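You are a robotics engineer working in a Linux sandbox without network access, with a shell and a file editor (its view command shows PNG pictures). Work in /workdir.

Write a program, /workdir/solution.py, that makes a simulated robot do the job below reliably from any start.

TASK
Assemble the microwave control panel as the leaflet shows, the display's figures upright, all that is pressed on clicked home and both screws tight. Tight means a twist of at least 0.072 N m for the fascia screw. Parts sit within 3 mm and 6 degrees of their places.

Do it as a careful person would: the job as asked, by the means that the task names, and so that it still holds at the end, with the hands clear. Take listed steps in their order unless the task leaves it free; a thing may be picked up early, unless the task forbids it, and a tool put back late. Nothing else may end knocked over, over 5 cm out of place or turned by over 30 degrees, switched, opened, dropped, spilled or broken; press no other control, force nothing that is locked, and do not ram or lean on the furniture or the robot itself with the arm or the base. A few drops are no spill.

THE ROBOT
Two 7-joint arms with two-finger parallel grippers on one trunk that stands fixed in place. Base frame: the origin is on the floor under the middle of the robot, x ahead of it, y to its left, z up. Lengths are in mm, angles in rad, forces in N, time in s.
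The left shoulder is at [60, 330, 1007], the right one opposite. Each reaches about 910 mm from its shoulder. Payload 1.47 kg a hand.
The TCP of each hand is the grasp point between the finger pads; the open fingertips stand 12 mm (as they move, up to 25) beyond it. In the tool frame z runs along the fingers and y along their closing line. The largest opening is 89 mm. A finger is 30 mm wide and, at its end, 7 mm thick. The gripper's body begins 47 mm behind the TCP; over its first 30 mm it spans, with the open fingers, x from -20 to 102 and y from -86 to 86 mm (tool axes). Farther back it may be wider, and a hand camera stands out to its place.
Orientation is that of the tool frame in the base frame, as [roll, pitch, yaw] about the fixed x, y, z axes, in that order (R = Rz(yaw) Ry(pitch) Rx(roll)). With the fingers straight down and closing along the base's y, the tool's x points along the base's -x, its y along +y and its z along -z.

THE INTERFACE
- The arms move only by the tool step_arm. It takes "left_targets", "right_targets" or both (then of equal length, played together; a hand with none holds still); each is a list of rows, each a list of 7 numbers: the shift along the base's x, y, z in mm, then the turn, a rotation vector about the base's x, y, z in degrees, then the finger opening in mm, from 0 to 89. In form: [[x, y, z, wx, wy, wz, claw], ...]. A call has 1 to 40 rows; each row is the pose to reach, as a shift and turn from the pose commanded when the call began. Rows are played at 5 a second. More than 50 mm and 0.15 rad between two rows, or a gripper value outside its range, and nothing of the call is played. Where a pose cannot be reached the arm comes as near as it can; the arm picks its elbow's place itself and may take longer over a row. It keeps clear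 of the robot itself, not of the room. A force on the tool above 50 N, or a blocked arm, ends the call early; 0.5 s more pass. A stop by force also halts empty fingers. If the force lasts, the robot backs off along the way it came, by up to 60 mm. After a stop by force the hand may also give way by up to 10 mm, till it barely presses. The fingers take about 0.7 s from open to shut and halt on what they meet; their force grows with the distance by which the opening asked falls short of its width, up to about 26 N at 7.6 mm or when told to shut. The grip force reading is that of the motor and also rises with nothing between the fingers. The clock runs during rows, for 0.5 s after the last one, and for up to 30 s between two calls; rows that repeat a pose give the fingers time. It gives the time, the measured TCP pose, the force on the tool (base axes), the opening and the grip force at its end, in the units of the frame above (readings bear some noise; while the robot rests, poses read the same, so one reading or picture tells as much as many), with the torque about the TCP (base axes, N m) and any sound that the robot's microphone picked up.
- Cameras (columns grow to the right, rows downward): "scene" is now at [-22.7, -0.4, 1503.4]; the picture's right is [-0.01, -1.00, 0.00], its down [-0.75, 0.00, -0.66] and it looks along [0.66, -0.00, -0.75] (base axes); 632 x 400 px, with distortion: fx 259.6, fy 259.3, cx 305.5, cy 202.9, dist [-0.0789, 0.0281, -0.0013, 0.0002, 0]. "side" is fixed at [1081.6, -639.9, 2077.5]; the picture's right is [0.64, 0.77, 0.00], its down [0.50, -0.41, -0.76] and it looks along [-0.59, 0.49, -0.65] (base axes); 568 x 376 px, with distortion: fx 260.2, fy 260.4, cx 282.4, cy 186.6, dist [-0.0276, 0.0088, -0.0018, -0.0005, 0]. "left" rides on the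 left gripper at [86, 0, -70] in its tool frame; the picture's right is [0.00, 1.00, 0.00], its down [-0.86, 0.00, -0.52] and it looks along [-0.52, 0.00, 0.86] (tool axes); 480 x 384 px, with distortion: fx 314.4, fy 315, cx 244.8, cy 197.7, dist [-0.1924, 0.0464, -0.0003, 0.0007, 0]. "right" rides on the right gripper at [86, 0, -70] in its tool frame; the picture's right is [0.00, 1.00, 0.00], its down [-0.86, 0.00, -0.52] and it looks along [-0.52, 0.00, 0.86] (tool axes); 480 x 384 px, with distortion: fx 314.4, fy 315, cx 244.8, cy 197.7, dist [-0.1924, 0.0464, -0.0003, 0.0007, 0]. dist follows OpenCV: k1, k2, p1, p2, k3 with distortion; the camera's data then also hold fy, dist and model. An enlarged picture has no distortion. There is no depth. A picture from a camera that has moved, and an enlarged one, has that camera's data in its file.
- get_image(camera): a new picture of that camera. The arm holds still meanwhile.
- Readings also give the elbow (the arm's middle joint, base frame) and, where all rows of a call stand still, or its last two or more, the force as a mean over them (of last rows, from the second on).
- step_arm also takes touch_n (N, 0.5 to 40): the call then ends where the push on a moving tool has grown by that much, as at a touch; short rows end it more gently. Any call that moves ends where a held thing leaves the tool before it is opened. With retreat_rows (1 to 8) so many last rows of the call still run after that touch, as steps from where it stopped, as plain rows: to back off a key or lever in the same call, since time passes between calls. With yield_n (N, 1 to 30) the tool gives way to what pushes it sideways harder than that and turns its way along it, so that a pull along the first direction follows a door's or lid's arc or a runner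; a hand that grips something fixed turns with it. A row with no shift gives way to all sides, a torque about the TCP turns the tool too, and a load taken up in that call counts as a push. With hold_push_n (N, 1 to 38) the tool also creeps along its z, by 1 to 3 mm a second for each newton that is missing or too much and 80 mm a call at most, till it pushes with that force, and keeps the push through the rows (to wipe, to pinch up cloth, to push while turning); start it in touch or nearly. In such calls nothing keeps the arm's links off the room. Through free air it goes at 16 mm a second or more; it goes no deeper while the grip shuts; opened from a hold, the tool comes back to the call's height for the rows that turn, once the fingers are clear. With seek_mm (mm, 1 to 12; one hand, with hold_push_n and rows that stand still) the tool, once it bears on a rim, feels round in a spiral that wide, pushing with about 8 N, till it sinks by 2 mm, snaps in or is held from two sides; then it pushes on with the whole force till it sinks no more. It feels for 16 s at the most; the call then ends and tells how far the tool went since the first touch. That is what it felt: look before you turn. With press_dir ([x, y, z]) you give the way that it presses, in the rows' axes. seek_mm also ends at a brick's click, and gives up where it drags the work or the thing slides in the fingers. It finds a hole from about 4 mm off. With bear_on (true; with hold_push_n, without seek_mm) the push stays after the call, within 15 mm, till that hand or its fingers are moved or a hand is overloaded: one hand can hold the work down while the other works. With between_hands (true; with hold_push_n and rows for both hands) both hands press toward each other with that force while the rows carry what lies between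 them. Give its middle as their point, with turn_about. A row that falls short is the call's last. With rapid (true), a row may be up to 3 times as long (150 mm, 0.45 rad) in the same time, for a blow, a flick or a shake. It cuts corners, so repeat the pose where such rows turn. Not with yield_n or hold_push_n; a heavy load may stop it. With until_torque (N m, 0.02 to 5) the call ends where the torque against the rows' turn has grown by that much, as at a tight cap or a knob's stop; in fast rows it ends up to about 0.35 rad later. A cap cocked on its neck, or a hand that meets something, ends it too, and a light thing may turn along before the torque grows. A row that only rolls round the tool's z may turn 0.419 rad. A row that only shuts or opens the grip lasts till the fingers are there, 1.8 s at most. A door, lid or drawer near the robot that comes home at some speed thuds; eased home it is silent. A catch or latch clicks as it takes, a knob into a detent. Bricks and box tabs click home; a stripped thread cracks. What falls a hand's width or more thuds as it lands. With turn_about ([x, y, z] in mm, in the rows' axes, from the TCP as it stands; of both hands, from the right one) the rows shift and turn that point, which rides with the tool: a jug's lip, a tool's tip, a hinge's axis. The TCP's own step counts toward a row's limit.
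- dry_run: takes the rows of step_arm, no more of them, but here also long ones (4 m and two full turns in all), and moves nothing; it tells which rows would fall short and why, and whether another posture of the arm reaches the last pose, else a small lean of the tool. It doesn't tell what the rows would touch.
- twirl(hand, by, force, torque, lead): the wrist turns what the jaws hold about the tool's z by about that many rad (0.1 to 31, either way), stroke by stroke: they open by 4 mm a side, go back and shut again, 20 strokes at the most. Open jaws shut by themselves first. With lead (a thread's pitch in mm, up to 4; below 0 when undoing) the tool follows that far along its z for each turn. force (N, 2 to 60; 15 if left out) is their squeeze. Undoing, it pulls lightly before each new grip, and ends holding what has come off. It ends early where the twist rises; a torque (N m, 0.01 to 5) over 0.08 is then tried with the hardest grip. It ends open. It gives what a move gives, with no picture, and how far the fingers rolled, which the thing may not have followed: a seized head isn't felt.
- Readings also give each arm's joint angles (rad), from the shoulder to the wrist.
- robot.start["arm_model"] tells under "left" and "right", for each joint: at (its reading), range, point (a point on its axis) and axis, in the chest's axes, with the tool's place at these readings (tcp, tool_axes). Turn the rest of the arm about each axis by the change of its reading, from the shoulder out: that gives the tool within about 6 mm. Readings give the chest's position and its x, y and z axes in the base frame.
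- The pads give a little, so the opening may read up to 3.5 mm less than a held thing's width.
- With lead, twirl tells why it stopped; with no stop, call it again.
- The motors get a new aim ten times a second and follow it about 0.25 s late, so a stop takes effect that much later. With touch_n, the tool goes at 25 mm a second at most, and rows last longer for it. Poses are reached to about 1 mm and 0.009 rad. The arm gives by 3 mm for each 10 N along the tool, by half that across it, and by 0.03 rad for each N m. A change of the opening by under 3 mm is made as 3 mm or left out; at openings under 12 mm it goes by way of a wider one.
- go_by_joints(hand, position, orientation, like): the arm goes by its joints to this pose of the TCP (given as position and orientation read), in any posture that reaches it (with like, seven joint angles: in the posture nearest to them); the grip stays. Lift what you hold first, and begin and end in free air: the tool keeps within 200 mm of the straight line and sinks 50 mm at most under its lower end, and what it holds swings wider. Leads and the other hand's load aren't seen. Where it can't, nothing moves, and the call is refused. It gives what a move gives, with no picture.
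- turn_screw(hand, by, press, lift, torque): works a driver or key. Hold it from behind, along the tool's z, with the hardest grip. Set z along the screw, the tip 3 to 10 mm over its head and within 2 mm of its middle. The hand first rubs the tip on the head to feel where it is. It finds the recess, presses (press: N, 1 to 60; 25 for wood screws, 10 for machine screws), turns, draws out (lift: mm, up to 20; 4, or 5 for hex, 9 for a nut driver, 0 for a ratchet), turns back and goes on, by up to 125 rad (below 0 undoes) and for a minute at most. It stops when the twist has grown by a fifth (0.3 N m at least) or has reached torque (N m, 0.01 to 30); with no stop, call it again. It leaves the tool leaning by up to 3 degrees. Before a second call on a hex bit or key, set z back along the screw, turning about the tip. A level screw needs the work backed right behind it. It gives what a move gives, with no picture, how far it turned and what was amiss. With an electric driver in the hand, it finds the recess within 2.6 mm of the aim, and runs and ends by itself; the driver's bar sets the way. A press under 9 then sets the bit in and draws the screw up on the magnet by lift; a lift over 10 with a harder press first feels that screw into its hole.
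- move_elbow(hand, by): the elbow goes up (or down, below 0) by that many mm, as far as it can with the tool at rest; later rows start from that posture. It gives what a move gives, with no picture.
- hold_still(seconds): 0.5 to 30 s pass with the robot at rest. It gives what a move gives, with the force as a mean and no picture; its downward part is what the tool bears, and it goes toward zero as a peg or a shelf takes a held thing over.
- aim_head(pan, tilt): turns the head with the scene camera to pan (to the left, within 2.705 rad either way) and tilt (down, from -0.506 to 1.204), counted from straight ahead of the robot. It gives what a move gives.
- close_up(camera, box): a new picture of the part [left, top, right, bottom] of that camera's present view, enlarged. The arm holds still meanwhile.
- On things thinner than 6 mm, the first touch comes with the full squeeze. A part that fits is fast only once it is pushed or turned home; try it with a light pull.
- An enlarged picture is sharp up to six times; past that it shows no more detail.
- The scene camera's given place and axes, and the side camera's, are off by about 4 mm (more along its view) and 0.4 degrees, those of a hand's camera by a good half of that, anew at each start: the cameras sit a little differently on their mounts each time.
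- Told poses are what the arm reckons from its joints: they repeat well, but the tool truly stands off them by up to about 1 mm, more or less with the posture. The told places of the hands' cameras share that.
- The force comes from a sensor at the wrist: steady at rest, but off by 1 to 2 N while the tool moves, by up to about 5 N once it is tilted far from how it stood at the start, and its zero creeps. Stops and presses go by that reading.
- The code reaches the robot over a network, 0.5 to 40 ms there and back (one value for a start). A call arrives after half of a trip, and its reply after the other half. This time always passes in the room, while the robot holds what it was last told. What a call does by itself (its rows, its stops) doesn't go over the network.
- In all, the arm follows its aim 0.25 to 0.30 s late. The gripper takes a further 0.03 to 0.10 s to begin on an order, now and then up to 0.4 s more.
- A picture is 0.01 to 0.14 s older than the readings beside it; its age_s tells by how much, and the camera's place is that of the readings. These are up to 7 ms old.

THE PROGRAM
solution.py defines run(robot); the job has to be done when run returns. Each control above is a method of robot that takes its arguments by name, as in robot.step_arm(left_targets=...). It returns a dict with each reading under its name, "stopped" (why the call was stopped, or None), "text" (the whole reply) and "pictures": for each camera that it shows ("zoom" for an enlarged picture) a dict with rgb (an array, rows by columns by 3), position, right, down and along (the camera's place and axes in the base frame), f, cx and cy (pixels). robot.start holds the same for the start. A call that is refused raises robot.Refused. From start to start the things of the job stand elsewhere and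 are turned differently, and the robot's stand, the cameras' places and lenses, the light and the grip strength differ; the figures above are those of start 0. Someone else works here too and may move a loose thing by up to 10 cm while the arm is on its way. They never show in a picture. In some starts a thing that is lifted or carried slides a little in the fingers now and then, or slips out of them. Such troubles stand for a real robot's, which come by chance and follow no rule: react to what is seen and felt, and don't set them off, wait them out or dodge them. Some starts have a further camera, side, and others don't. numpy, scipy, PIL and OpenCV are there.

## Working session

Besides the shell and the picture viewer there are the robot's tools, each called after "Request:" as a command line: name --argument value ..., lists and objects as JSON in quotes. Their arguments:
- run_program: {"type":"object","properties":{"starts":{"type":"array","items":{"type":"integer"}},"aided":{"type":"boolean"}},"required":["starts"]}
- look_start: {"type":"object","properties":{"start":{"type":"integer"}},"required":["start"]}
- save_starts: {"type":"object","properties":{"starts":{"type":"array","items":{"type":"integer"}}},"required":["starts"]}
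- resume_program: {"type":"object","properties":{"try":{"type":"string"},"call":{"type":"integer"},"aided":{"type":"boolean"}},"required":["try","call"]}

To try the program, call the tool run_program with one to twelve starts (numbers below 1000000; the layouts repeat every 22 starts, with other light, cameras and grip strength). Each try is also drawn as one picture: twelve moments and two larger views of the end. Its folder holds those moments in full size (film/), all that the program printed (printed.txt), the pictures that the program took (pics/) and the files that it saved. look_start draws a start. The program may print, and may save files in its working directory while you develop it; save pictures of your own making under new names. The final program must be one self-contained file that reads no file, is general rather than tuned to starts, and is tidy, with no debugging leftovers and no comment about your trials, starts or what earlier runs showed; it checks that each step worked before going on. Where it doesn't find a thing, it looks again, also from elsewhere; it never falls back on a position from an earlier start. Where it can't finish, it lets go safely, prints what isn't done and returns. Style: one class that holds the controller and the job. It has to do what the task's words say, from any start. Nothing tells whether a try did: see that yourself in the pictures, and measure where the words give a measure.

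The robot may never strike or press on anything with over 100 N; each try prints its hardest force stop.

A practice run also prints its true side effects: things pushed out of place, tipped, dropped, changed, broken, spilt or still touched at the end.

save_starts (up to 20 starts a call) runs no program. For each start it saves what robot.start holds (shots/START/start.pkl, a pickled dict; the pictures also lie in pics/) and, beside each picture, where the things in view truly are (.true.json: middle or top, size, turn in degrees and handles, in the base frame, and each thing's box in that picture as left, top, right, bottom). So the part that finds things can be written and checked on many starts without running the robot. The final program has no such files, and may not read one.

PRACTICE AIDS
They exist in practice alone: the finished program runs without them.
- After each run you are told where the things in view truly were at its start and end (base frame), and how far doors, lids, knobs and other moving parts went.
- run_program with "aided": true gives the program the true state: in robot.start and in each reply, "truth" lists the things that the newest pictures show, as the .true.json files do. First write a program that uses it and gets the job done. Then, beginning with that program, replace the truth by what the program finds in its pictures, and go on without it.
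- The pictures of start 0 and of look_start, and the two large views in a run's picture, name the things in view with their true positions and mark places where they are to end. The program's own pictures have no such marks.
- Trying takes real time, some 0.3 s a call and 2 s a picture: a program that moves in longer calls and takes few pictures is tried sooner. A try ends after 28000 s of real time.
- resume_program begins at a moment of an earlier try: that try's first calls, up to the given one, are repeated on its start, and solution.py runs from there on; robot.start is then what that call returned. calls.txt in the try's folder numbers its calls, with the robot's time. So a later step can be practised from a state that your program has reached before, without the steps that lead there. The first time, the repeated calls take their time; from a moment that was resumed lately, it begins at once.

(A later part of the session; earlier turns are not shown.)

View /workdir/runs/099_start64/film.png

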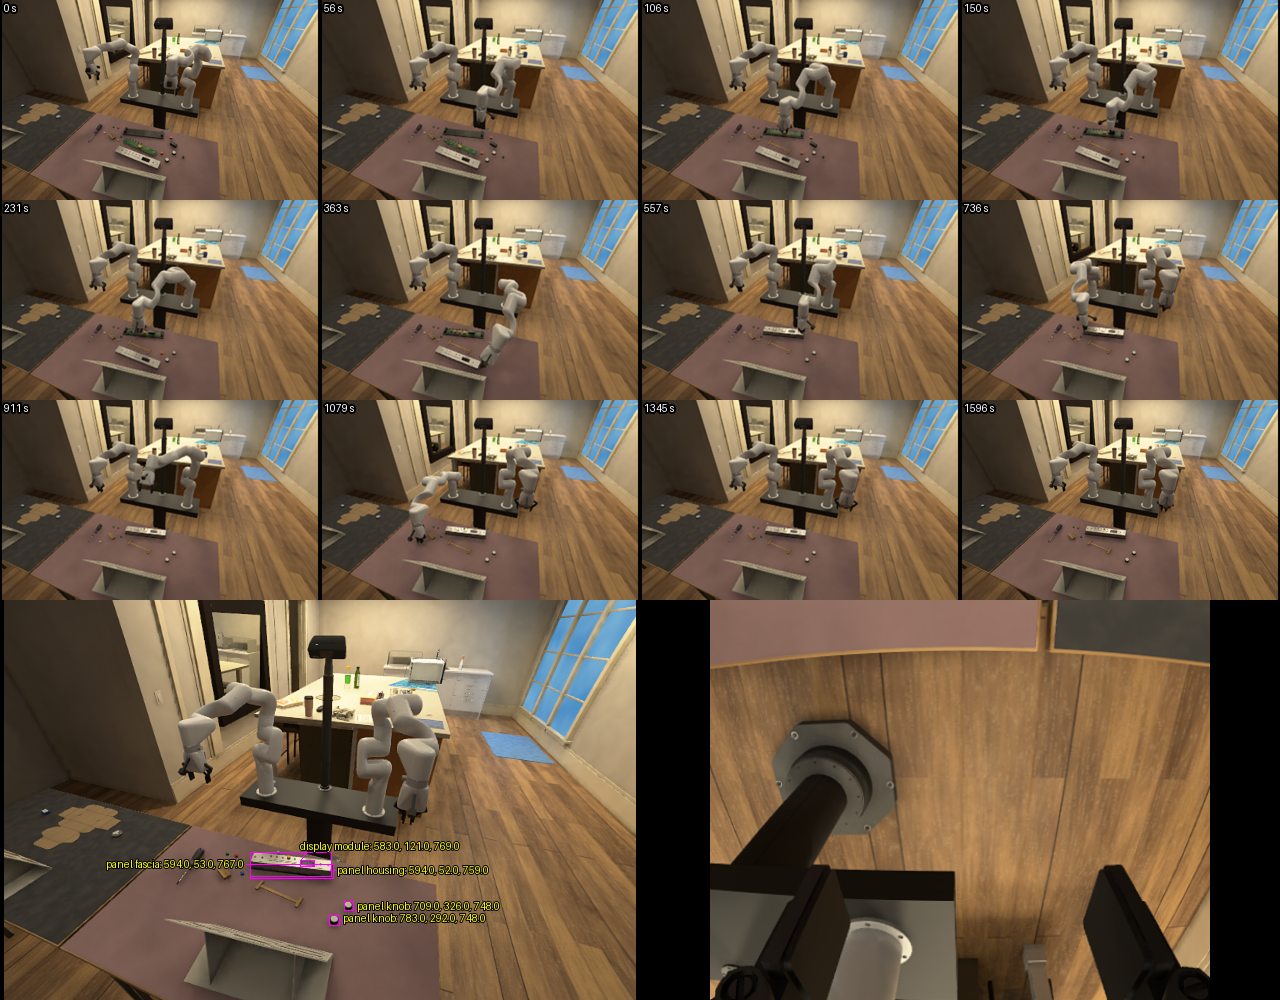

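```bash
cd /workdir; sed -n 460,900p solution.py
```

```text
        count = int(np.radians(twist) * norm(cloud - pivot, axis=1).max() / (1.5 * step))
        turns = [shift(*pivot) @ spin(*angle * lie[2, :3]) @ shift(*-pivot)
                 for angle in np.arange(-count, count + 1) * twist / max(count, 1)]
        score = np.zeros((len(turns), len(offsets)))
        for view, camera, points, along, _ in seen:
            if not len(points):
                continue
            points, along = points[::1 + len(cloud) // 500], along[::1 + len(cloud) // 500]
            zoom = min(1, 1.7 / step * norm(points.mean(0) - camera[:3, 3]) / view.f)
            image = cv2.resize(view.image, None, fx=zoom, fy=zoom, interpolation=cv2.INTER_AREA)
            slope = (cv2.Sobel(image, -1, 1, 0) + 1j * cv2.Sobel(image, -1, 0, 1)) / 8
            field = (slope ** 2).sum(2) / ((abs(slope) ** 2).sum(2) + 12)
            field = cv2.GaussianBlur(np.dstack([field.real, field.imag]), (0, 0), 0.8)
            for row, turn in zip(score, turns):
                pixels = self.project(view, camera, carry(turn, points))
                way = (self.project(view, camera, carry(turn, points + along)) - pixels) @ (1, 1j)
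                way = (way / abs(way)) ** 2
                pixels = self.project(view, camera, (carry(turn, points) + offsets[:, None]).reshape(-1, 3))
                found = self.sample(field, (pixels.reshape(len(offsets), -1, 2) + 0.5) * zoom - 0.5)
                row -= found[..., 0] @ way.real + found[..., 1] @ way.imag
        turn, offset = np.unravel_index(score.argmax(), score.shape)
        return pose @ shift(*offsets[offset]) @ turns[turn]

    def edges(self, view, shape, pose, window):
        """For each visible edge point: how far off the picture's edge lies, and how clear it is."""
        camera, points, along, across = self.visible(view, shape, pose)
        if not len(points):
            return camera, points, across, np.zeros(0), np.zeros(0)
        pixel = norm(points - camera[:3, 3], axis=1).mean() / view.f
        window = max(window, 2.5 * pixel)
        step = max(0.6 * pixel, 0.08)
        reach = np.arange(-int(window / step) - 2, int(window / step) + 3) * step
        probes = points[:, None] + reach[:, None] * across[:, None]
        profile = sum(self.sample(view.image, self.project(view, camera, probes + side * along[:, None]))
                      for side in (-0.4, 0, 0.4)) / 3
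        slope = norm(profile[:, 2:] - profile[:, :-2], axis=2) / (2 * step) * max(pixel, 0.15)
        before, here, after = slope[:, :-2], slope[:, 1:-1], slope[:, 2:]
        peaks = here * ((here >= before) & (here > after))
        index = np.argmax(np.sqrt(peaks) * np.exp(-0.7 * (reach[2:-2] / window) ** 2), 1)
        before, here, after, peaks = (values[np.arange(len(index)), index] for values in (before, here, after, peaks))
        fraction = np.clip(0.5 * (before - after) / np.minimum(before - 2 * here + after, -1e-6), -1, 1)
        return camera, points, across, reach[2:-2][index] + step * fraction, np.clip((peaks - 1) / 3, 0, 1)

    def fit(self, shape, pose, views, slack=FLAT, lens=None, pivot=np.eye(4)):
        """Refines a pose on the pictures' edges, and the camera's own errors if a lens is given.

        Slack tells how far the pose may stray along and about the pivot's axes. Returns the pose and
        the share of the edges that were found, in the free direction where that share is least.
        """
        spread = np.r_[slack, LENS_SLACK * (lens is not None), [0.15 * (len(views) > 1)] * 3 * len(views)]
        state = np.concatenate([np.zeros(13)] + [view.jolt for view in views])
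        for window in (2.5, 1.6, 1, 0.7, 0.7):
            rows, gaps, clear = [], [], []
            for index, view in enumerate(views):
                jolt = slice(13 + 3 * index, 16 + 3 * index)
                view = SimpleNamespace(**vars(view))
                view.camera = view.camera @ motion(state[6:12]) @ shift(*state[jolt])
                view.f *= 1 + state[12]
                trial = pose @ pivot @ motion(state[:6]) @ inv(pivot)
                camera, points, across, gap, strength = self.edges(view, shape, trial, window)
                local, normal = carry(inv(camera), points), across @ camera[:3, :3]
                points, across = carry(inv(pivot), points), across @ pivot[:3, :3]
                row = np.zeros((len(points), len(state)))
                row[:, :13] = np.c_[across, np.radians(np.cross(points, across)), -normal,
                                    -np.radians(np.cross(local, normal)), (normal * local)[:, :2].sum(1)]
                row[:, jolt] = -normal
                rows.append(row), gaps.append(gap), clear.append(strength)
            rows, gaps, clear = np.vstack(rows), np.concatenate(gaps), np.concatenate(clear)
            if len(gaps) < 12:
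                return pose, 0.0
            gaps, scaled = gaps + rows @ state, rows * spread
            for _ in range(3):
                weight = 6 * clear / (1 + ((gaps - rows @ state) / (0.45 * window)) ** 2) ** 2
                normal = scaled.T * weight
                state = spread * np.linalg.solve(normal @ scaled + np.eye(len(state)), normal @ gaps)
        if lens is not None:
            lens += state[6:13]
        angles = np.arange(8 if slack[1] >= slack[0] else 1) * np.pi / 8
        ways = (rows[:, :2] @ [np.cos(angles), np.sin(angles)]) ** 2
        found = clear * (abs(gaps - rows @ state) < 0.45)
        return pose @ pivot @ motion(state[:6]) @ inv(pivot), float((found @ ways / (ways.sum(0) + 1)).min())

    def match(self, shape, pose, views, span=8, twist=0, slack=FLAT):
        return self.fit(shape, self.search(shape, pose, views, span, twist), views, slack, pivot=inv(lie_of(pose)))

    def chart(self, view, height):
        """Names the colour of each cell of a map of the table, seen at this height above it."""
        pixels = self.project(view, view.camera, np.dstack([MAP, np.full(MAP.shape[:2], TABLE + height)]))
        seen = self.sample(np.ones(view.image.shape[:2], np.float32), pixels) > 0.99
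        tone = np.log(self.sample(view.image, pixels) + 4) @ TONE
        tone -= np.median(tone[seen & (abs(MAP - (690, 20)) < (190, 460)).all(2)], 0)
        bare = (seen & (norm(tone, axis=2) < 0.1)).astype(np.float32)[..., None]
        blurred = cv2.blur(np.dstack([tone * bare, bare]), (41, 41))
        tone -= blurred[..., :3] / (blurred[..., 3:] + 0.02)
        samples = np.array([entry[1:] for entry in PALETTE]) * (0.3, 1, 1)
        nearest = (2 * tone @ samples.T - (samples ** 2).sum(1)).argmax(2)
        return np.where(seen, np.array([entry[0] for entry in PALETTE])[nearest], "")

    def candidates(self, view, shape, colours, count):
        """Poses where a patch of the part's size and colours lies on the table, likeliest first."""
        _, _, length, width, _, height = shape[0]
        names = self.chart(view, 0.75 * height)
        inside, ground = np.isin(names, colours).astype(np.float32), (names == "table").astype(np.float32)
        size = int(length / 2 + 12)
        cells = 2.0 * np.stack(np.mgrid[-size:size + 1, -size:size + 1], -1)
        yaws = np.arange(-180, 0, min(10, 450 / length)) if width else [-90]
        scores = []
        for yaw in yaws:
            local = cells @ spin(z=yaw)[:2, :2]
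            outside = (abs(local) - (length, width)).max(2) if width else norm(local, axis=2) - length
            core, rim = outside < -1, (outside > 2 + 0.15 * height) & (outside < 7 + 0.15 * height)
            scores.append(cv2.filter2D(inside, -1, core / core.sum())
                          * cv2.filter2D(0.5 * (1 - inside + ground), -1, rim / rim.sum()))
        peaks, poses = np.max(scores, 0), []
        while len(poses) < count and peaks.max() > 0.3:
            cell = np.unravel_index(peaks.argmax(), peaks.shape)
            yaw = yaws[np.argmax([score[cell] for score in scores])]
            poses.append(shift(*MAP[cell], TABLE) @ spin(z=yaw))
            peaks[norm(MAP - MAP[cell], axis=2) < length + 10] = 0
        return poses

    def silhouette(self, view, shape, poses):
        """The one of the poses that, once shifted over the table, best covers a grey patch, and how well."""
        tone = np.log(cv2.GaussianBlur(view.image, (0, 0), 1.5) + 4) @ TONE
        _, red, blue = np.moveaxis(tone - np.percentile(tone, 70, (0, 1)), 2, 0)
        grey, fits = np.float32(np.clip(-10 * red - 0.4, 0, 1) * (blue > -0.45)), []
        for pose in poses:
            mask, camera = np.zeros_like(grey), inv(pose) @ view.camera
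            for block in shape:
                pixels = self.project(view, camera, self.outline([block], camera[:3, 3])[0])
                cv2.fillConvexPoly(mask, cv2.convexHull(np.int32(pixels)), 1)
            if not 0 < mask.sum() == mask[1:-1, 1:-1].sum():
                return pose, 0
            left, top, width, height = cv2.boundingRect(cv2.dilate(np.uint8(mask), np.ones((31, 31))))
            misfit, _, corner, _ = cv2.minMaxLoc(
                cv2.matchTemplate(grey, mask[top:top + height, left:left + width], cv2.TM_SQDIFF))
            pixel = self.project(view, view.camera, pose[:3, 3]) + corner - (left, top)
            ray, drop = view.camera[:3, :3] @ np.r_[pixel - view.centre, view.f], (pose - view.camera)[:3, 3]
            fits.append((shift(*ray * drop[2] / ray[2] - drop) @ pose, max(0, 1 - misfit / mask.sum())))
        return best(fits)

    def legibility(self, view, pose):
        """How well the display's face shows its figures upright, if it lies in this pose."""
        text = cv2.putText(np.zeros((120, 400), np.uint8), "12:00", (10, 100), cv2.FONT_HERSHEY_SIMPLEX, 4, 255, 12)
        left, top, width, height = cv2.boundingRect(text)
        text = cv2.resize(text[top:top + height, left:left + width], (76, 22), interpolation=cv2.INTER_AREA)
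        v, u = np.mgrid[11:-11.1:-0.5, -26:26.1:0.5]
        cells = carry(pose, np.dstack([u, v, np.full(u.shape, SHAPES["display"][0][5])]))
        face = self.sample(view.image, self.project(view, view.camera, cells))[..., 1:].mean(2)
        face, text = (ink - cv2.GaussianBlur(ink, (0, 0), 4) for ink in (face, np.float32(np.pad(text, 3))))
        return cv2.matchTemplate(face, text, cv2.TM_CCOEFF_NORMED).max()

    def peg_brightness(self, views, pose):
        """How bright the pictures are around the dark housing's light pegs, if it lies in this pose."""
        spots = carry(pose, [[(u + a, v + b, top) for a, b in product(range(-5, 6), repeat=2)]
                             for u, v, _, _, _, top in PEGS])
        return sum(self.sample(view.image, self.project(view, view.camera, spots)).max() for view in views)

    # Finding

    def find(self, part, least=FOUND):
        """Looks for a part from one lookout after another, and maps the free room around it."""
        inspect = self.inspect_long if part.shape[0][2] > 100 else self.inspect_small
        inspect = self.inspect_screw if part.name == "screw" else inspect
        count = 8 if self.may_have_fallen(part.name) else 3
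        for hand, x, y in sorted(LOOKOUTS[:3], key=lambda spot: abs(spot[2] - 300 * part.side)) + LOOKOUTS[3:]:
            lookout = self.facing(hand, np.array([x, y, TABLE]), 480, LOOKING_DOWN)
            self.travel(hand, lookout)
            if hand not in self.held:
                self.grip(hand, 89)
            overview = self.look(hand)
            guesses = self.candidates(overview, part.shape, part.colours, 2 * count)
            if part.name not in ("housing", "board"):
                guesses = [guess for guess in guesses if not self.covers(self.panel, guess)]
            for guess in part.hints + guesses[:count]:
                self.swing(hand, lookout)
                pose, quality = inspect(hand, part, shift(z=part.stands) @ guess)
                if quality > least:
                    part.pose, part.room = pose, self.room(overview, part.shape, self.middle(part, pose))
                    return part
        raise RuntimeError(f"the {part.name} is nowhere to be seen")

    def inspect_long(self, hand, part, guess):
        """The pose of a long part near a guess, from three close pictures, and how well it fits. One that was
        seen before has not turned round, and a board that has fallen may lie aslant on something."""
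        _, _, length, _, _, height = part.shape[0]
        views = [self.look(hand, carry(guess, (u * length, 0, height)), 62) for u in (-0.8, 0, 0.8)]
        slack = (20, 20, 4, 0, 0, 20)
        pose, _ = best(self.match(part.shape, guess @ turn, views, 22, 3, slack) for turn in EITHER_WAY)
        turns = EITHER_WAY
        if part.pose is not None:
            turns = [max(turns, key=lambda turn: (pose @ turn)[:3, 0] @ part.pose[:3, 0])]
        elif part.name == "housing":
            turns = [max(turns, key=lambda turn: self.peg_brightness(views, pose @ turn))]
        if part.name == "board" and self.may_have_fallen("board"):
            part.slack = ASLANT
            rolls = [turn @ spin(x=roll) for turn, roll in product(turns, range(-28, 29, 7))]
            slopes = [shift(u, 0, z) @ spin(y=pitch) for u, z, pitch in product((-26, 0, 26), (0, 10), (-6, 0, 6))]
            for trials in (rolls, slopes):
                pose, quality = best(self.match(part.shape, pose @ trial, views, 12, 1, ASLANT) for trial in trials)
            return pose, quality
        pose, quality = best(self.match(part.shape, shift(z=height) @ pose @ turn, views, 4, 0.5, slack)
                             for turn, height in product(turns, (0, -5, 5)))
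        return shift(z=guess[2, 3] - pose[2, 3]) @ pose, quality

    def inspect_small(self, hand, part, guess):
        """The pose of a small part near a guess, and how well it fits. One that may have fallen can lie any
        way, so it is also looked at closely from two sides."""
        _, _, length, _, _, height = part.shape[0]
        fallen = part.socket and self.may_have_fallen(part.name)
        part.view = self.look(hand, carry(guess, (0, 0, height / 2)), 25 + 0.9 * length)
        pose, quality = self.recognise(part, guess, [part.view], fallen)
        if not fallen:
            return pose, quality
        if quality < 0.4:
            return pose, 0
        focus, views = self.middle(part, pose)[:3, 3], []
        for turn in (-35, 35):
            self.swing(hand, self.facing(hand, focus, 250, spin(z=turn) @ spin(x=180)))
            views.append(self.look(hand, focus, 18 + length))
            views[-1].blockers.append((self.panel.shape, self.panel.pose))
        pose, quality = self.recognise(part, shift(*(focus - guess[:3, 3])[:2]) @ guess, views, fallen)
        return pose, quality - 0.15

    def recognise(self, part, guess, views, fallen):
        """The pose of a small part that fits the pictures best, and how well."""
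        _, _, _, width, _, height = part.shape[0]

        def lying(lie):
            length, _, level = self.halves(part, lie)
            twist = 14 if length > 20 else 45 * bool(width or lie is not UPRIGHT)
            return best(self.match(part.shape, guess @ spin(z=turn) @ shift(z=level) @ lie @ shift(z=-height / 2),
                                   views, 11, twist, ON_TABLE) for turn in ((0,) if length > 20 else (0, 90)))

        pose, quality = standing = lying(UPRIGHT)
        if part.name == "display" and quality > FOUND:
            pose, legibility = standing = best((pose @ turn, self.legibility(views[0], pose @ turn))
                                               for turn in EITHER_WAY)
            if legibility > FOUND:
                return pose, quality
        if not fallen:
            return standing
        flipped = pose @ shift(z=height) @ ON_TOP
        if self.fit([(0, 0, *part.socket, 0, 0)], flipped, views, (0.5, 0.5, 0, 0, 0, 0))[1] > 0.5:
            standing = flipped, quality
        return best([standing, lying(ON_SIDE), lying(ON_END)])

    def inspect_screw(self, hand, screw, guess):
        """The pose of a fallen screw near a guess, on its block or on the table, and how well it fits."""
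        view = self.look(hand, guess[:3, 3], 45)
        lies = [UPRIGHT, shift(z=17.2) @ ON_TOP] + [spin(z=turn) @ FALLEN_SCREW for turn in range(0, 360, 5)]
        for level in (screw.block.shape[0][5], 0):
            place = shift(*guess[:2, 3], TABLE + level)
            pose, quality = self.silhouette(view, SHAPES["screw's core"], [place @ lie for lie in lies])
            if self.covers(screw.block, self.middle(screw, pose)):
                break
        u, v, _ = carry(inv(screw.block.pose), pose[:3, 3])
        in_hole = lie_of(pose) is not ON_RIM and np.hypot(abs(u) - BLOCK_HOLES[1], v) < 7
        return pose, 0 if in_hole or self.covers(self.panel, pose) else quality ** 2

    def may_have_fallen(self, name):
        return name in self.fallen or self.failures > 1

    @staticmethod
    def halves(part, lie):
        """Half the length, width and height of a part that lies this way."""
        _, _, length, width, _, height = part.shape[0]
        return abs(lie[:3, :3]) @ (length, width or length, height / 2)

    @staticmethod
    def middle(part, pose):
        """The level frame in the middle of a part, however it lies."""
        return pose @ shift(z=part.shape[0][5] / 2) @ inv(lie_of(pose))

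    def find_screw(self):
        """Finds the block, and a screw that has fallen or else one that stands in it."""
        block, screw = self.find(new_part("block")), new_part("screw")
        if self.may_have_fallen("screw"):
            screw.block, screw.hints = block, [block.pose]
            with suppress(RuntimeError):
                return self.find(screw)
        block.view.blockers.append((block.shape, block.pose))
        places = {u: block.pose @ shift(u, 0, screw.stands) for u in BLOCK_HOLES}
        u = max(places, key=lambda u: self.match(screw.shape, places[u], [block.view], 1, 0, (1, 1, 0, 0, 0, 0))[1])
        screw.pose, screw.room, screw.support = places[u], block.room, placed(block.shape, -u, 0, -screw.stands)
        return screw

    @staticmethod
    def covers(part, pose):
        return (abs(carry(inv(part.pose), pose[:3, 3])[:2]) < part.shape[0][2:4]).all()

    def room(self, view, shape, pose):
        """How far each cell of the map is from anything but bare table and this part."""
        _, _, length, width, _, height = shape[0]
        local = (MAP - pose[:2, 3]) @ pose[:2, :2]
        outside = (abs(local) - (length, width)).max(2) if width else norm(local, axis=2) - length
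        free = (self.chart(view, 12) == "table") | (outside < 3 + 0.3 * height)
        return 2 * cv2.distanceTransform(cv2.medianBlur(free.astype(np.uint8), 3), cv2.DIST_L2, 5)

    def locate(self, hand, shape, pose, hover, spots, radius, slack=FLAT):
        """Measures a thing around some spots on it, from two sides, on the way to the hovering pose."""
        self.swing(hand, hover @ spin(z=np.copysign(70, self.twist(hand, hover))))
        views = [self.look(hand, focus, radius) for focus in carry(pose, spots)]
        if self.glide(hand, hover):
            raise RuntimeError("the hand did not get to its place")
        views += [self.look(hand, focus, radius) for focus in carry(pose, spots)]
        twist = 3 * bool(shape[0][3])
        pose, quality = best(self.match(shape, shift(z=height) @ pose, views, 8, twist, slack)
                             for height in (0, -2.5, 2.5))
        if quality < 0.4 or self.fit(shape, pose, views[len(spots):], NUDGE)[1] < 0.25:
            raise RuntimeError("it is not where it was seen")
        return pose

    def calibrate(self, hand):
        """Learns how the hand's camera sits by looking at the housing's end from many sides."""
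        side, views = SIDE[hand], []
        focus = carry(self.panel.pose, (-145 * side, 0, 25))
        for yaw, lean, distance in ((-90, (0, 0), 125), (0, (0, -25), 135), (0, (25 * side, 0), 135),
                                    (90, (0, 0), 125), (70, (0, 0), 230), (-70, (0, 0), 230)):
            self.travel(hand, shift(*focus) @ spin(*lean) @ spin(z=yaw) @ spin(x=180) @ shift(z=-distance))
            views.append(self.look(hand, focus, 46))
        pose = self.search(self.panel.shape, self.panel.pose, views, 10, 3)
        for view in views:
            view.jolt = (pose - self.search(self.panel.shape, pose, [view], 7, 0))[:3, 3] @ view.camera[:3, :3]
        lens = self.lens[hand].copy()
        pose, quality = self.fit(self.panel.shape, pose, views, FLAT, lens)
        if quality < 0.62:
            raise RuntimeError(f"the {hand} camera's pictures of the housing do not agree")
        self.lens[hand], self.panel.pose = lens, pose

    # Planning a grip

    @staticmethod
    def fingertips(opening):
        """How far the fingertips stand beyond the grasp point."""
        return np.interp(opening, (0, 12, 20, 30, 45, 60, 75, 89), (24.2, 24.8, 25, 24.8, 23.3, 21.2, 17.5, 12))

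    def finger_points(self, span, play):
        """Points on the lower fingers, in the tool's frame, opened by this much on each side."""
        return np.array([(x * min(1, 0.87 + back / 45), end * (span / 2 + y * (play + (7 if back < 10 else 14))),
                          self.fingertips(span) - back)
                         for x in np.linspace(-15, 15, 9) for y in (0, 0.25, 0.5, 0.75, 1) for end in ENDS
                         for back in (0, 5, 10, 15, 21, 28, 36)])

    @staticmethod
    def clearance(shape, points):
        """The least distance from the points to the shape's blocks."""
        least = 50.0
        for u, v, length, width, low, high in shape:
            flat = points[:, :2] - (u, v)
            flat = abs(flat) - (length, width) if width else norm(flat, axis=1)[:, None] - length
            gaps = np.c_[flat, np.maximum(low - points[:, 2], points[:, 2] - high)]
            least = min(least, (norm(np.maximum(gaps, 0), axis=1) + np.minimum(gaps.max(1), 0)).min())
        return least

    def crowding(self, part, tool, span):
        """A cost for how near the open fingers come to the panel and to the other things around a part."""
        points = carry(tool, self.finger_points(span, 5))
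        room = self.sample(part.room, (points[None, :, 1::-1] - MAP[0, 0, ::-1]) / 2)
        gap = self.clearance(PANEL_HULL, carry(inv(self.panel.pose), points))
        return 40 * np.clip(1 - room / 6, 0, 1).mean() + 2 * np.clip(2 - gap, 0, 4) ** 2

    def grips(self, handle, floor):
        """All ways to hold a block, as (cost, tool's pose in the part's frame, width), cheapest first."""
        u, v, length, width, low, high = handle
        ways = []
        for turn, tilt, offset in product(range(0, 360, 90 if width else 15), range(0, 46, 4), (0, 4, 8)):
            span = 2 * (width if width and turn % 180 else length)
            height = floor + 13 * np.sin(np.radians(tilt))
            if height - offset * np.tan(np.radians(tilt)) < 0.6 * (high - low) - 2.2:
                tip = shift(u, v, low) @ spin(z=turn) @ shift(0, offset, height) @ spin(x=tilt)
                ways.append((0.15 * (tilt + offset), tip @ FINGERS_DOWN @ shift(z=-self.fingertips(span)), span))
        return sorted(ways, key=lambda way: way[0])

    def plan(self, part, goal):
        """The best hand and grip for taking the part to the goal, by the first handle that allows it, or None."""
        return next(filter(None, (self.plan_by(handle, part, goal) for handle in part.handles)), None)

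    def plan_by(self, handle, part, goal):
        chosen, least = None, np.inf
        rest = [block for block in part.shape if block != handle] if part.name == "board" else []
        for (cost, grip, span), hand in product(self.grips(handle, part.floor), SIDE):
            if cost >= least:
                break
            if not self.reachable(hand, goal @ grip):
                continue
            fingers = carry(grip, self.finger_points(span, 3))
            gap = min(self.clearance(rest, fingers),
                      self.clearance(self.panel.shape, carry(inv(self.panel.pose) @ goal, fingers)))
            cost += max(0, 2.5 - gap) ** 2 + abs(self.twist(hand, goal @ grip)) / 60
            if gap < 0 or cost >= least:
                continue
            for turn in range(0, 360, part.symmetry):
                tool = part.pose @ spin(z=turn) @ grip
                if self.reachable(hand, tool):
                    total = cost + self.crowding(part, tool, span) + abs(self.twist(hand, tool)) / 60
                    if total < least:
                        chosen, least = SimpleNamespace(hand=hand, grip=grip, span=span, turn=spin(z=turn)), total
        return chosen

    def leaning(self, tilt, offset, span):
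        """The hand's pose with the fingers just clear of the table, over the middle of a part's foot."""
        tip = shift(0, offset, 2 + 13 * np.sin(np.radians(tilt))) @ spin(x=tilt)
        return tip @ FINGERS_DOWN @ shift(z=-self.fingertips(span))

    def plan_from_above(self, part, step, offsets):
        """The best hand and grip for taking a small part from above, however it lies. The grips differ by
        turns of a step, unless the part stands on a round face."""
        *spans, height = 2 * self.halves(part, lie_of(part.pose))
        foot, ways = self.middle(part, part.pose) @ shift(z=-height / 2), []
        turns = range(0, 360, 15 if np.isclose(*spans) else step)
        for hand, turn, offset, tilt in product(SIDE, turns, offsets, (0, 8, 16, 24)):
            span = spans[turn // 90 % 2]
            lean = self.leaning(tilt, offset, span)
            tool = foot @ spin(z=turn) @ lean
            if self.reachable(hand, tool):
                plan = SimpleNamespace(hand=hand, grip=inv(part.pose) @ tool, span=span, turn=UPRIGHT, lean=lean)
                cost = self.crowding(part, tool, span) + (2 * tilt + abs(offset)) / 12
                ways.append((cost + abs(self.twist(hand, tool)) / 60, plan))
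        if not ways:
            raise RuntimeError(f"no hand reaches the fallen {part.name}")
        return min(ways, key=lambda way: way[0])[1]

    def plan_press(self, shape, seat):
        """The best hand, and its pose in the panel's frame, for pressing on the part that was added last."""
        top, others, ways = shift(*seat) @ shift(z=shape[-1][5]), self.panel.shape[:-len(shape)], []
        for hand, turn, tilt in product(SIDE, range(0, 360, 30), range(0, 46, 5)):
            pose = top @ spin(z=turn) @ spin(x=tilt) @ FINGERS_DOWN @ shift(13 * bool(tilt), 0, -self.fingertips(0))
            tool = self.panel.pose @ pose
            if self.reachable(hand, tool):
                gap = self.clearance(others, carry(pose, self.finger_points(0, 0)))
                detour = norm(change(self.aim[hand], tool)[:3]) / 1000 + abs(self.twist(hand, tool)) / 60
                ways.append((0.15 * tilt + max(0, 6 - gap) ** 2 + detour, hand, pose))
        if not ways:
            raise RuntimeError("no hand reaches the part")
        return min(ways, key=lambda way: way[0])[1:]

    # Handling a part with one hand

    def pick(self, part, plan):
        hand = plan.hand
```

```bash
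cd /workdir; sed -n 900,1320p solution.py
```

```text
        hand = plan.hand
        self.park(OTHER[hand])
        self.grip(hand, plan.span + 10)
        hover, height = shift(z=45) @ part.pose @ plan.turn @ plan.grip, part.pose[2, 3]
        part.pose = self.locate(hand, part.shape + part.support, part.pose, hover, [(0, 0, 12)],
                                22 + 0.7 * part.shape[0][2], part.slack) @ plan.turn
        goal = shift(z=max(0, height - 0.5 - part.pose[2, 3])) @ part.pose @ plan.grip
        above = shift(z=40) @ goal
        if part.name == "screw" and lie_of(part.pose) is not UPRIGHT:
            self.lower(hand, goal, 6)
        elif self.play({hand: self.way(self.aim[hand], above, 10) + self.way(above, goal, 5)}, touch_n=4):
            raise RuntimeError(f"the fingers met something over the {part.name}")
        self.take(hand, part, plan, 2.5)
        self.measure_held(hand, carried=False)
        self.rise(hand, 45)

    def take(self, hand, part, plan, tolerance):
        """Shuts the fingers, which have to halt within a tolerance of the planned width."""
        if abs(self.grip(hand, 0) - plan.span) > tolerance:
            self.grip(hand, plan.span + 10)
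            raise RuntimeError(f"the fingers did not get the {part.name}")
        part.in_hand, part.span = inv(self.pose(hand)) @ part.pose, self.state[hand + "_opening"]
        part.in_hand[1, 3] = inv(plan.grip)[1, 3]
        self.held[hand] = part

    def measure_held(self, hand, carried):
        """Measures how the part sits in the fingers: shutting shifts it along their pads, and while
        it is carried it may slide down."""
        part = self.held[hand]
        _, _, size, _, _, height = part.shape[0]
        view = self.look(hand, carry(self.pose(hand) @ part.in_hand, (0, 0, height / 2)), 14 + 0.8 * size)
        view.blockers.pop()
        pads = inv(part.in_hand) @ shift(z=18)
        pivot = shift(*pads[:3, 3]) @ spin(z=np.degrees(np.arctan2(-pads[0, 1], pads[1, 1])))
        slack = (0.4, 0.3, 3, 0.3, 2, 0.5) if carried else (2, 0.3, 0.5, 0.3, 2, 0.5)
        guesses = [view.tool @ part.in_hand @ shift(z=-slide) for slide in range(0, 9 if carried else 1, 2)]
        pose, quality = best(self.fit(part.shape, guess, [view], slack, pivot=pivot) for guess in guesses)
        if quality < 0.3:
            raise RuntimeError(f"the {part.name} does not sit right in the fingers")
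        part.in_hand = inv(view.tool) @ pose

    def release(self, hand):
        self.grip(hand, self.held.pop(hand).span + 6)
        self.rise(hand, 36)

    def lower(self, hand, goal, start=14):
        """Lets the hand down onto the goal till it bears, which it must not do above the start height."""
        over, near = shift(z=self.aim[hand][2, 3] - goal[2, 3]) @ goal, shift(z=start) @ goal
        if self.play({hand: self.way(self.aim[hand], over, 10) + self.way(over, near, 5)}, touch_n=4):
            raise RuntimeError(f"the {hand} hand met something on its way down")
        self.glide(hand, shift(z=-5) @ goal, 1.5, touch_n=3)

    def set_down(self, hand, place):
        goal = place @ inv(self.held[hand].in_hand)
        self.travel(hand, goal)
        self.glide(hand, shift(z=45) @ goal, 15)
        self.lower(hand, goal)
        self.release(hand)

    @staticmethod
    def free_place(part, y):
        """A pose on the near side of the table with room around it."""
        cost = norm((MAP - (540, y)) * (3, 0.5), axis=2) - 10 * np.minimum(part.room, 32 + min(30, part.shape[0][2]))
        return shift(*MAP[np.unravel_index(cost.argmin(), cost.shape)], TABLE) @ spin(z=-90)

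    def tip(self, part):
        """Takes a fallen part from above and sets it down with the hand leaning far over, onto its next side."""
        plan = self.plan_from_above(part, 180, (4,))
        self.pick(part, plan)
        place = self.free_place(part, 150 * SIDE[plan.hand])
        self.set_down(plan.hand, place @ self.leaning(70, 4, plan.span) @ part.in_hand)

    def dislodge(self, part):
        """Takes a part that is hemmed in or lies aslant, as deep as the fingers get, and lays it in a free place."""
        plan = self.plan_from_above(part, 90, (-15, -10, 0, 10, 15))
        hand, tool = plan.hand, part.pose @ plan.grip
        self.travel(hand, tool)
        self.grip(hand, plan.span + 10)
        self.glide(hand, shift(z=45) @ tool)
        self.glide(hand, tool, 1.5, touch_n=3)
        self.rise(hand, 0.7)
        self.take(hand, part, plan, 10)
        self.rise(hand, 45)
        self.set_down(hand, self.free_place(part, 150 * SIDE[hand]) @ plan.lean @ inv(plan.grip))

    def retrieve(self, screw, hand):
        """Takes a lying screw by its head with the hand nearly level, which needs it at the table's near edge and
        pointing away. If it is not, lays it there, turned as far toward that as the wrist allows."""
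        span, place = 2 * screw.shape[0][2], self.free_place(screw, 150 * SIDE[hand])
        fingers, ways = FINGERS_DOWN @ shift(z=-self.fingertips(span)), []
        level = shift(0, 11, 10.8) @ fingers

        def askew(pose):
            return abs(SIDE[hand] * self.twist(hand, pose @ level) - 32)

        if (abs(screw.pose - place @ FALLEN_SCREW)[:2, 3] < (25, 120)).all() and askew(screw.pose) < 22:
            return self.pick(screw, SimpleNamespace(hand=hand, grip=level, span=span, turn=UPRIGHT))
        goals = [place @ spin(z=yaw) @ FALLEN_SCREW for yaw in range(0, 360, 15)]
        leans = ((0, 0), (10, 0), (-10, 0), (0, 10), (0, -10))
        for helper, lean, turn, offset in product(SIDE, leans, EITHER_WAY, (0, -8, 8)):
            grip = inv(FALLEN_SCREW) @ shift(y=offset) @ spin(*lean) @ turn @ fingers
            if self.reachable(helper, screw.pose @ grip):
                cost = abs(offset) / 8 + 5 * norm(lean) + self.crowding(screw, screw.pose @ grip, span)
                ways += [(cost + askew(goal), helper, grip, goal)
                         for goal in goals if self.reachable(helper, goal @ grip)]
        if not ways:
            raise RuntimeError("no hand reaches the fallen screw")
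        _, helper, grip, goal = min(ways, key=lambda way: way[0])
        self.pick(screw, SimpleNamespace(hand=helper, grip=grip, span=span, turn=UPRIGHT))
        self.set_down(helper, goal)

    def fetch(self, name, seat):
        """Picks a part up so that it can be fitted. If need be it is first freed, stood up or brought nearer."""
        if KINDS[name]["socket"] and self.failures in (2, 4):
            self.dislodge(self.find(new_part(name), FAINT))
        for _ in range(6):
            part = self.find_screw() if name == "screw" else self.find(new_part(name))
            if lie_of(part.pose) is ON_RIM:
                self.retrieve(part, "left" if seat[0] < 0 else "right")
            elif lie_of(part.pose) is not UPRIGHT:
                self.tip(part)
            elif plan := self.plan(part, self.panel.pose @ shift(*seat)):
                self.pick(part, plan)
            elif not part.stands and (plan := self.plan(part, self.free_place(part, 0))):
                self.pick(part, plan)
                self.set_down(plan.hand, self.free_place(part, 0))
            else:
                break
            if self.held:
                return
        raise RuntimeError(f"no hand can bring the {name} to its seat")

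    def sight(self, hand, hover, *spots):
        """Measures the panel around some spots on it, on the way to a pose in the panel's frame."""
        self.panel.pose = self.locate(hand, self.panel.shape, self.panel.pose, self.panel.pose @ hover, spots, 50)

    def confirm(self, hand, seat):
        """Makes sure that the panel has not been moved since it was measured."""
        view = self.look(hand, carry(self.panel.pose, seat), 100)
        if self.fit(self.panel.shape, self.panel.pose, [view], NUDGE)[1] < 0.25:
            raise RuntimeError("the panel is no longer under the hand")

    # Handling the fascia between both hands

    def approach_end(self, hand, fascia):
        """Measures an end of the fascia and of its seat, and brings the shut hand down beside the former."""
        side, seat = SIDE[hand], shift(*FASCIA_SEAT)
        for roll, lean in sorted(product(range(8, 47, 2), (20, 28, 36)), key=lambda pair: pair[0] + 2 * pair[1]):
            grip = (shift(-179 * side, 0, 13) @ spin(x=roll) @ spin(y=-lean * side) @ FINGERS_DOWN
                    @ shift(0, -7 * side, -self.fingertips(0)))
            if all(self.stretch(hand, shift(z=height) @ pose @ grip) < REACH - 12
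                   for pose in (fascia.pose, self.panel.pose @ seat) for height in (0, 65)):
                break
        else:
            raise RuntimeError("the fascia is out of reach")
        spot = (-140 * side, 0, 25)
        self.grip(hand, 0)
        self.sight(hand, shift(z=55) @ seat @ grip, spot)
        rest = self.locate(hand, fascia.shape, fascia.pose, shift(z=50) @ fascia.pose @ grip, [spot], 50)
        if self.glide(hand, rest @ grip, 5, touch_n=4):
            raise RuntimeError("a hand met something beside the fascia")
        return SimpleNamespace(grip=grip, spot=spot, rest=rest, seat=self.panel.pose @ seat, free=self.force(hand))

    def haul(self, ends, place, height, step=15):
        """Moves the fascia to a height over its "rest" or its "seat", each hand by its own reckoning."""
        spans = {hand: (self.aim[hand] @ inv(end.grip), shift(z=height) @ getattr(end, place))
                 for hand, end in ends.items()}
        count = max(len(self.way(*span, step)) for span in spans.values())
        if self.play({hand: [pose @ ends[hand].grip for pose in self.way(*span, step, count)]
                      for hand, span in spans.items()}):
            raise RuntimeError("the hands stopped with the fascia")

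    def squeeze(self, ends):
        """The force with which the hands press on the fascia's ends."""
        return np.mean([-SIDE[hand] * (self.force(hand) - end.free) @ (self.aim[hand] @ inv(end.grip))[:3, 0]
                        for hand, end in ends.items()])

    def close_in(self, ends, distance):
        paths = {}
        for hand, end in ends.items():
            grip = shift(distance * SIDE[hand]) @ end.grip
            paths[hand], end.grip = self.way(self.aim[hand], self.aim[hand] @ inv(end.grip) @ grip, 50, 3), grip
        self.play(paths)

    def sink(self, ends, place, start):
        """Lets the fascia down from a height till it bears. Returns the height of its higher end."""
        self.haul(ends, place, start, 6)
        free, level = sum(self.force(hand)[2] for hand in ends), {hand: self.pose(hand)[2, 3] for hand in ends}
        for height in range(start - 4, -10, -4):
            self.haul(ends, place, height)
            if sum(self.force(hand)[2] for hand in ends) - free > 10:
                break
        return start + max(self.pose(hand)[2, 3] - level[hand] for hand in ends)

    def align_fascia(self, ends, fascia):
        """Measures both ends of the carried fascia, and of the housing under them."""
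        for hand, end in ends.items():
            pose = self.aim[hand] @ inv(end.grip)
            view = self.look(hand, carry(pose, end.spot), 62)
            pose, quality = self.match(fascia.shape, pose, [view], 6, 1, (3, 3, 0.4, 0.5, 0.2, 0.5))
            if quality < 0.4:
                raise RuntimeError("the fascia does not sit right between the hands")
            end.grip = inv(pose) @ self.aim[hand]
            view.blockers.append((fascia.shape, pose))
            under = end.seat @ inv(shift(*FASCIA_SEAT))
            under, quality = self.match(self.panel.shape, under, [view], 4, 0, (2, 2, 0, 0, 0, 0.1))
            if quality < 0.25:
                raise RuntimeError("the housing is not where it was seen")
            end.seat = under @ shift(*FASCIA_SEAT)

    # The steps

    def add(self, name, seat):
        self.filled.add(seat)
        self.panel.shape = self.panel.shape + placed(KINDS[name]["shape"], *seat)
        if name in ("board", "fascia"):
            self.panel.colours += KINDS[name]["colours"]

    def remove(self, name, seat):
        """Notes that the part that was added last has fallen off again."""
        self.filled.remove(seat)
        self.panel.shape = self.panel.shape[:-len(KINDS[name]["shape"])]
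        self.fallen.add(name)

    def survey(self):
        self.find(self.panel)
        for hand in ("right", "left"):
            self.calibrate(hand)

    def insert(self, seat):
        """Sets a part into its seat or onto its peg, feeling for it if it does not go in at once."""
        name = self.names[seat]
        if not self.held:
            self.fetch(name, seat)
        (hand, part), = self.held.items()
        if name == "board":
            hover = shift(z=125) @ inv(part.in_hand)
            more_upright = np.r_[0, 0, 0, 30 * np.cross(hover[:3, 2], DOWN)]
            self.sight(hand, moved(hover, more_upright), *SCREW_SEATS.values())
        else:
            self.sight(hand, shift(*seat[:2], max(64, seat[2] + 25)) @ inv(part.in_hand), seat)
        self.measure_held(hand, carried=True)
        goal, self.clicked = self.panel.pose @ shift(*seat) @ inv(part.in_hand), False
        self.lower(hand, goal)
        if name != "board":
            self.confirm(hand, seat)
        stuck = False
        for _ in range(4):
            if stuck:
                self.play({hand: [self.aim[hand]] * 2}, hold_push_n=5, seek_mm=3, press_dir=DOWN)
            before = self.pose(hand)[2, 3]
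            self.push(hand, part.push)
            after, aside = self.pose(hand)[2, 3], norm(change(goal, self.pose(hand))[:2])
            if self.clicked or aside < 8 and -6 < after - goal[2, 3] < part.within:
                break
            stuck = before - after < 2
        else:
            raise RuntimeError(f"the {name} does not go into its seat")
        self.release(hand)
        self.add(name, seat)

    def click_on(self, seat):
        """Sets a part on and, unless it clicks at once, presses it home with shut fingers."""
        if seat not in self.filled:
            self.insert(seat)
        if self.clicked:
            return
        name = self.names[seat]
        hand, pose = self.plan_press(KINDS[name]["shape"], seat)
        self.park(OTHER[hand])
        self.grip(hand, 0)
        self.sight(hand, shift(z=35) @ pose, seat)
        self.lower(hand, self.panel.pose @ pose, 7)
        if change(self.panel.pose @ pose, self.pose(hand))[2] < -3.7:
            self.confirm(hand, seat)
            self.remove(name, seat)
            raise RuntimeError(f"the {name} is not on its seat")
        self.press(hand)
        self.rise(hand, 20)
        if not self.clicked:
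            raise RuntimeError(f"the {name} did not click")

    def fit_fascia(self):
        """Takes the fascia by its ends between both shut hands and lowers it over the housing."""
        fascia = self.find(new_part("fascia"))
        self.park("right")
        ends = {hand: self.approach_end(hand, fascia) for hand in SIDE}
        closed = 0
        while self.squeeze(ends) < 14 and closed < 36:
            self.close_in(ends, 3)
            closed += 3
        for hand, end in ends.items():
            end.grip = inv(end.rest) @ self.aim[hand]
        try:
            if self.squeeze(ends) < 14:
                raise RuntimeError("the hands did not get the fascia")
            self.haul(ends, "rest", 68)
            for _ in range(TRIES):
                self.haul(ends, "seat", 54)
                self.align_fascia(ends, fascia)
                if abs(self.sink(ends, "seat", 32)) < 3:
                    return self.add("fascia", FASCIA_SEAT)
            raise RuntimeError("the fascia does not go over the housing")
        except RuntimeError:
            self.haul(ends, "seat", 56)
            self.haul(ends, "rest", 68)
            self.sink(ends, "rest", 8)
            raise
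        finally:
            self.close_in(ends, -closed)
            for hand in ends:
                self.rise(hand, 50)

    def tighten(self, hand):
        """Runs a screw down between the fingers, then turns it tight under the pressed fingertips."""
        spot = (SCREW_SEATS[hand][0], 0, FASCIA_TOP)
        face = shift(*spot) @ FINGERS_DOWN @ shift(z=-self.fingertips(16))
        self.park(OTHER[hand])
        self.grip(hand, 16)
        self.sight(hand, shift(z=40) @ face, spot)
        self.lower(hand, self.panel.pose @ face, 6)
        centre = self.aim[hand] @ spin(z=self.twist(hand, self.aim[hand]))
        for _ in range(2 * SCREW_TURNS):
            self.roll(hand, centre, -90)
            got = abs(self.grip(hand, 0) - 2 * SHAPES["screw"][0][2]) < 2.5
            self.roll(hand, centre, 90)
            self.grip(hand, 16)
            if not got:
                raise RuntimeError("the fingers did not get the screw's head")
        self.roll(hand, centre, -60)
        self.rise(hand, 12)
        self.grip(hand, 0)
        self.glide(hand, shift(z=-14) @ self.aim[hand], 1.5, touch_n=3)
        resisted = []
        for torque in (TIGHT, TIGHT) + (1.5 * TIGHT,) * 3:
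            path = [self.aim[hand] @ spin(z=max(0, angle)) for angle in range(-7, 31)]
            resisted.append(self.play({hand: path}, hold_push_n=37, press_dir=self.downward(hand), until_torque=torque))
        self.rise(hand, 30)
        if not any(resisted):
            raise RuntimeError("the screw does not get tight")

    def read_legend(self):
        """Learns which button belongs where from the coloured bars on the fascia."""
        spot = (STEMS[2], 11.1, FASCIA_TOP)
        self.park("left")
        self.grip("right", 89)
        focus = carry(self.panel.pose, spot)
        self.swing("right", self.facing("right", focus, 260, LOOKING_DOWN))
        view = self.look("right", focus, 62)
        pose, quality = self.match(self.panel.shape, self.panel.pose, [view])
        if quality < 0.4:
            raise RuntimeError("the panel is not where it was seen")
        bars = carry(pose, [[(u + along, *spot[1:]) for along in range(-5, 6)] for u in STEMS])
        tones = np.log(self.sample(view.image, self.project(view, view.camera, bars)).mean(1) + 4) @ TONE
        hues = np.array([next(entry[2:] for entry in PALETTE if entry[0] == colour) for colour in BUTTONS])
        for seat, index in zip(BUTTON_SEATS, linear_sum_assignment(tones[:, 1:] @ hues.T, maximize=True)[1]):
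            self.names[seat] = BUTTONS[index] + " button"

    def steps(self):
        """The leaflet's steps in their order, as (what, action, its arguments)."""
        yield "find the housing", self.survey
        yield "lay the board in", self.insert, BOARD_SEAT
        for seat, name in BOARD_PARTS.items():
            yield f"click a {name} on", self.click_on, seat
        yield "fit the fascia", self.fit_fascia
        for side, seat in SCREW_SEATS.items():
            yield f"set the {side} screw in", self.insert, seat
        for side in SCREW_SEATS:
            yield f"tighten the {side} screw", self.tighten, side
        yield "read the buttons' colours", self.read_legend
        for number, seat in enumerate(BUTTON_SEATS, 1):
            yield f"click button {number} on", self.click_on, seat
        for number, seat in enumerate(KNOB_SEATS, 1):
            yield f"click knob {number} on", self.click_on, seat

    def lift_hands(self):
        """Takes the hands up, and notes whether a part has slipped out of them."""
        for hand in SIDE:
            self.glide(hand, self.overhead(hand, self.aim[hand]), 15)
            if hand in self.held and self.state[hand + "_opening"] < 2:
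                self.fallen.add(self.held.pop(hand).name)

    def put_back(self):
        for hand, part in list(self.held.items()):
            self.set_down(hand, part.pose)

    def attempt(self, what, action, *arguments):
        """Tries a step several times, with the panel found anew. Returns whether it worked."""
        self.failures = 0
        while self.failures < TRIES:
            try:
                if self.failures:
                    self.lift_hands()
                    if self.failures % 2 == 0 or any(lie_of(part.pose) is not UPRIGHT for part in self.held.values()):
                        self.put_back()
                    self.find(self.panel)
                action(*arguments)
                return True
            except self.troubles as error:
                self.failures += 1
                print(f"Try {self.failures} to {what} failed: {error}.")
        return False

    def run(self):
        steps = list(self.steps())
        while steps and self.attempt(*steps[0]):
            steps.pop(0)
        for action in (self.lift_hands, self.put_back, lambda: self.park("left"), lambda: self.park("right")):
            try:
                action()
            except self.troubles as error:
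                print(f"While leaving: {error}.")
        print("Not done: " + ", ".join(step[0] for step in steps) + "." if steps else "The panel is assembled.")


def run(robot):
    PanelAssembler(robot).run()
```

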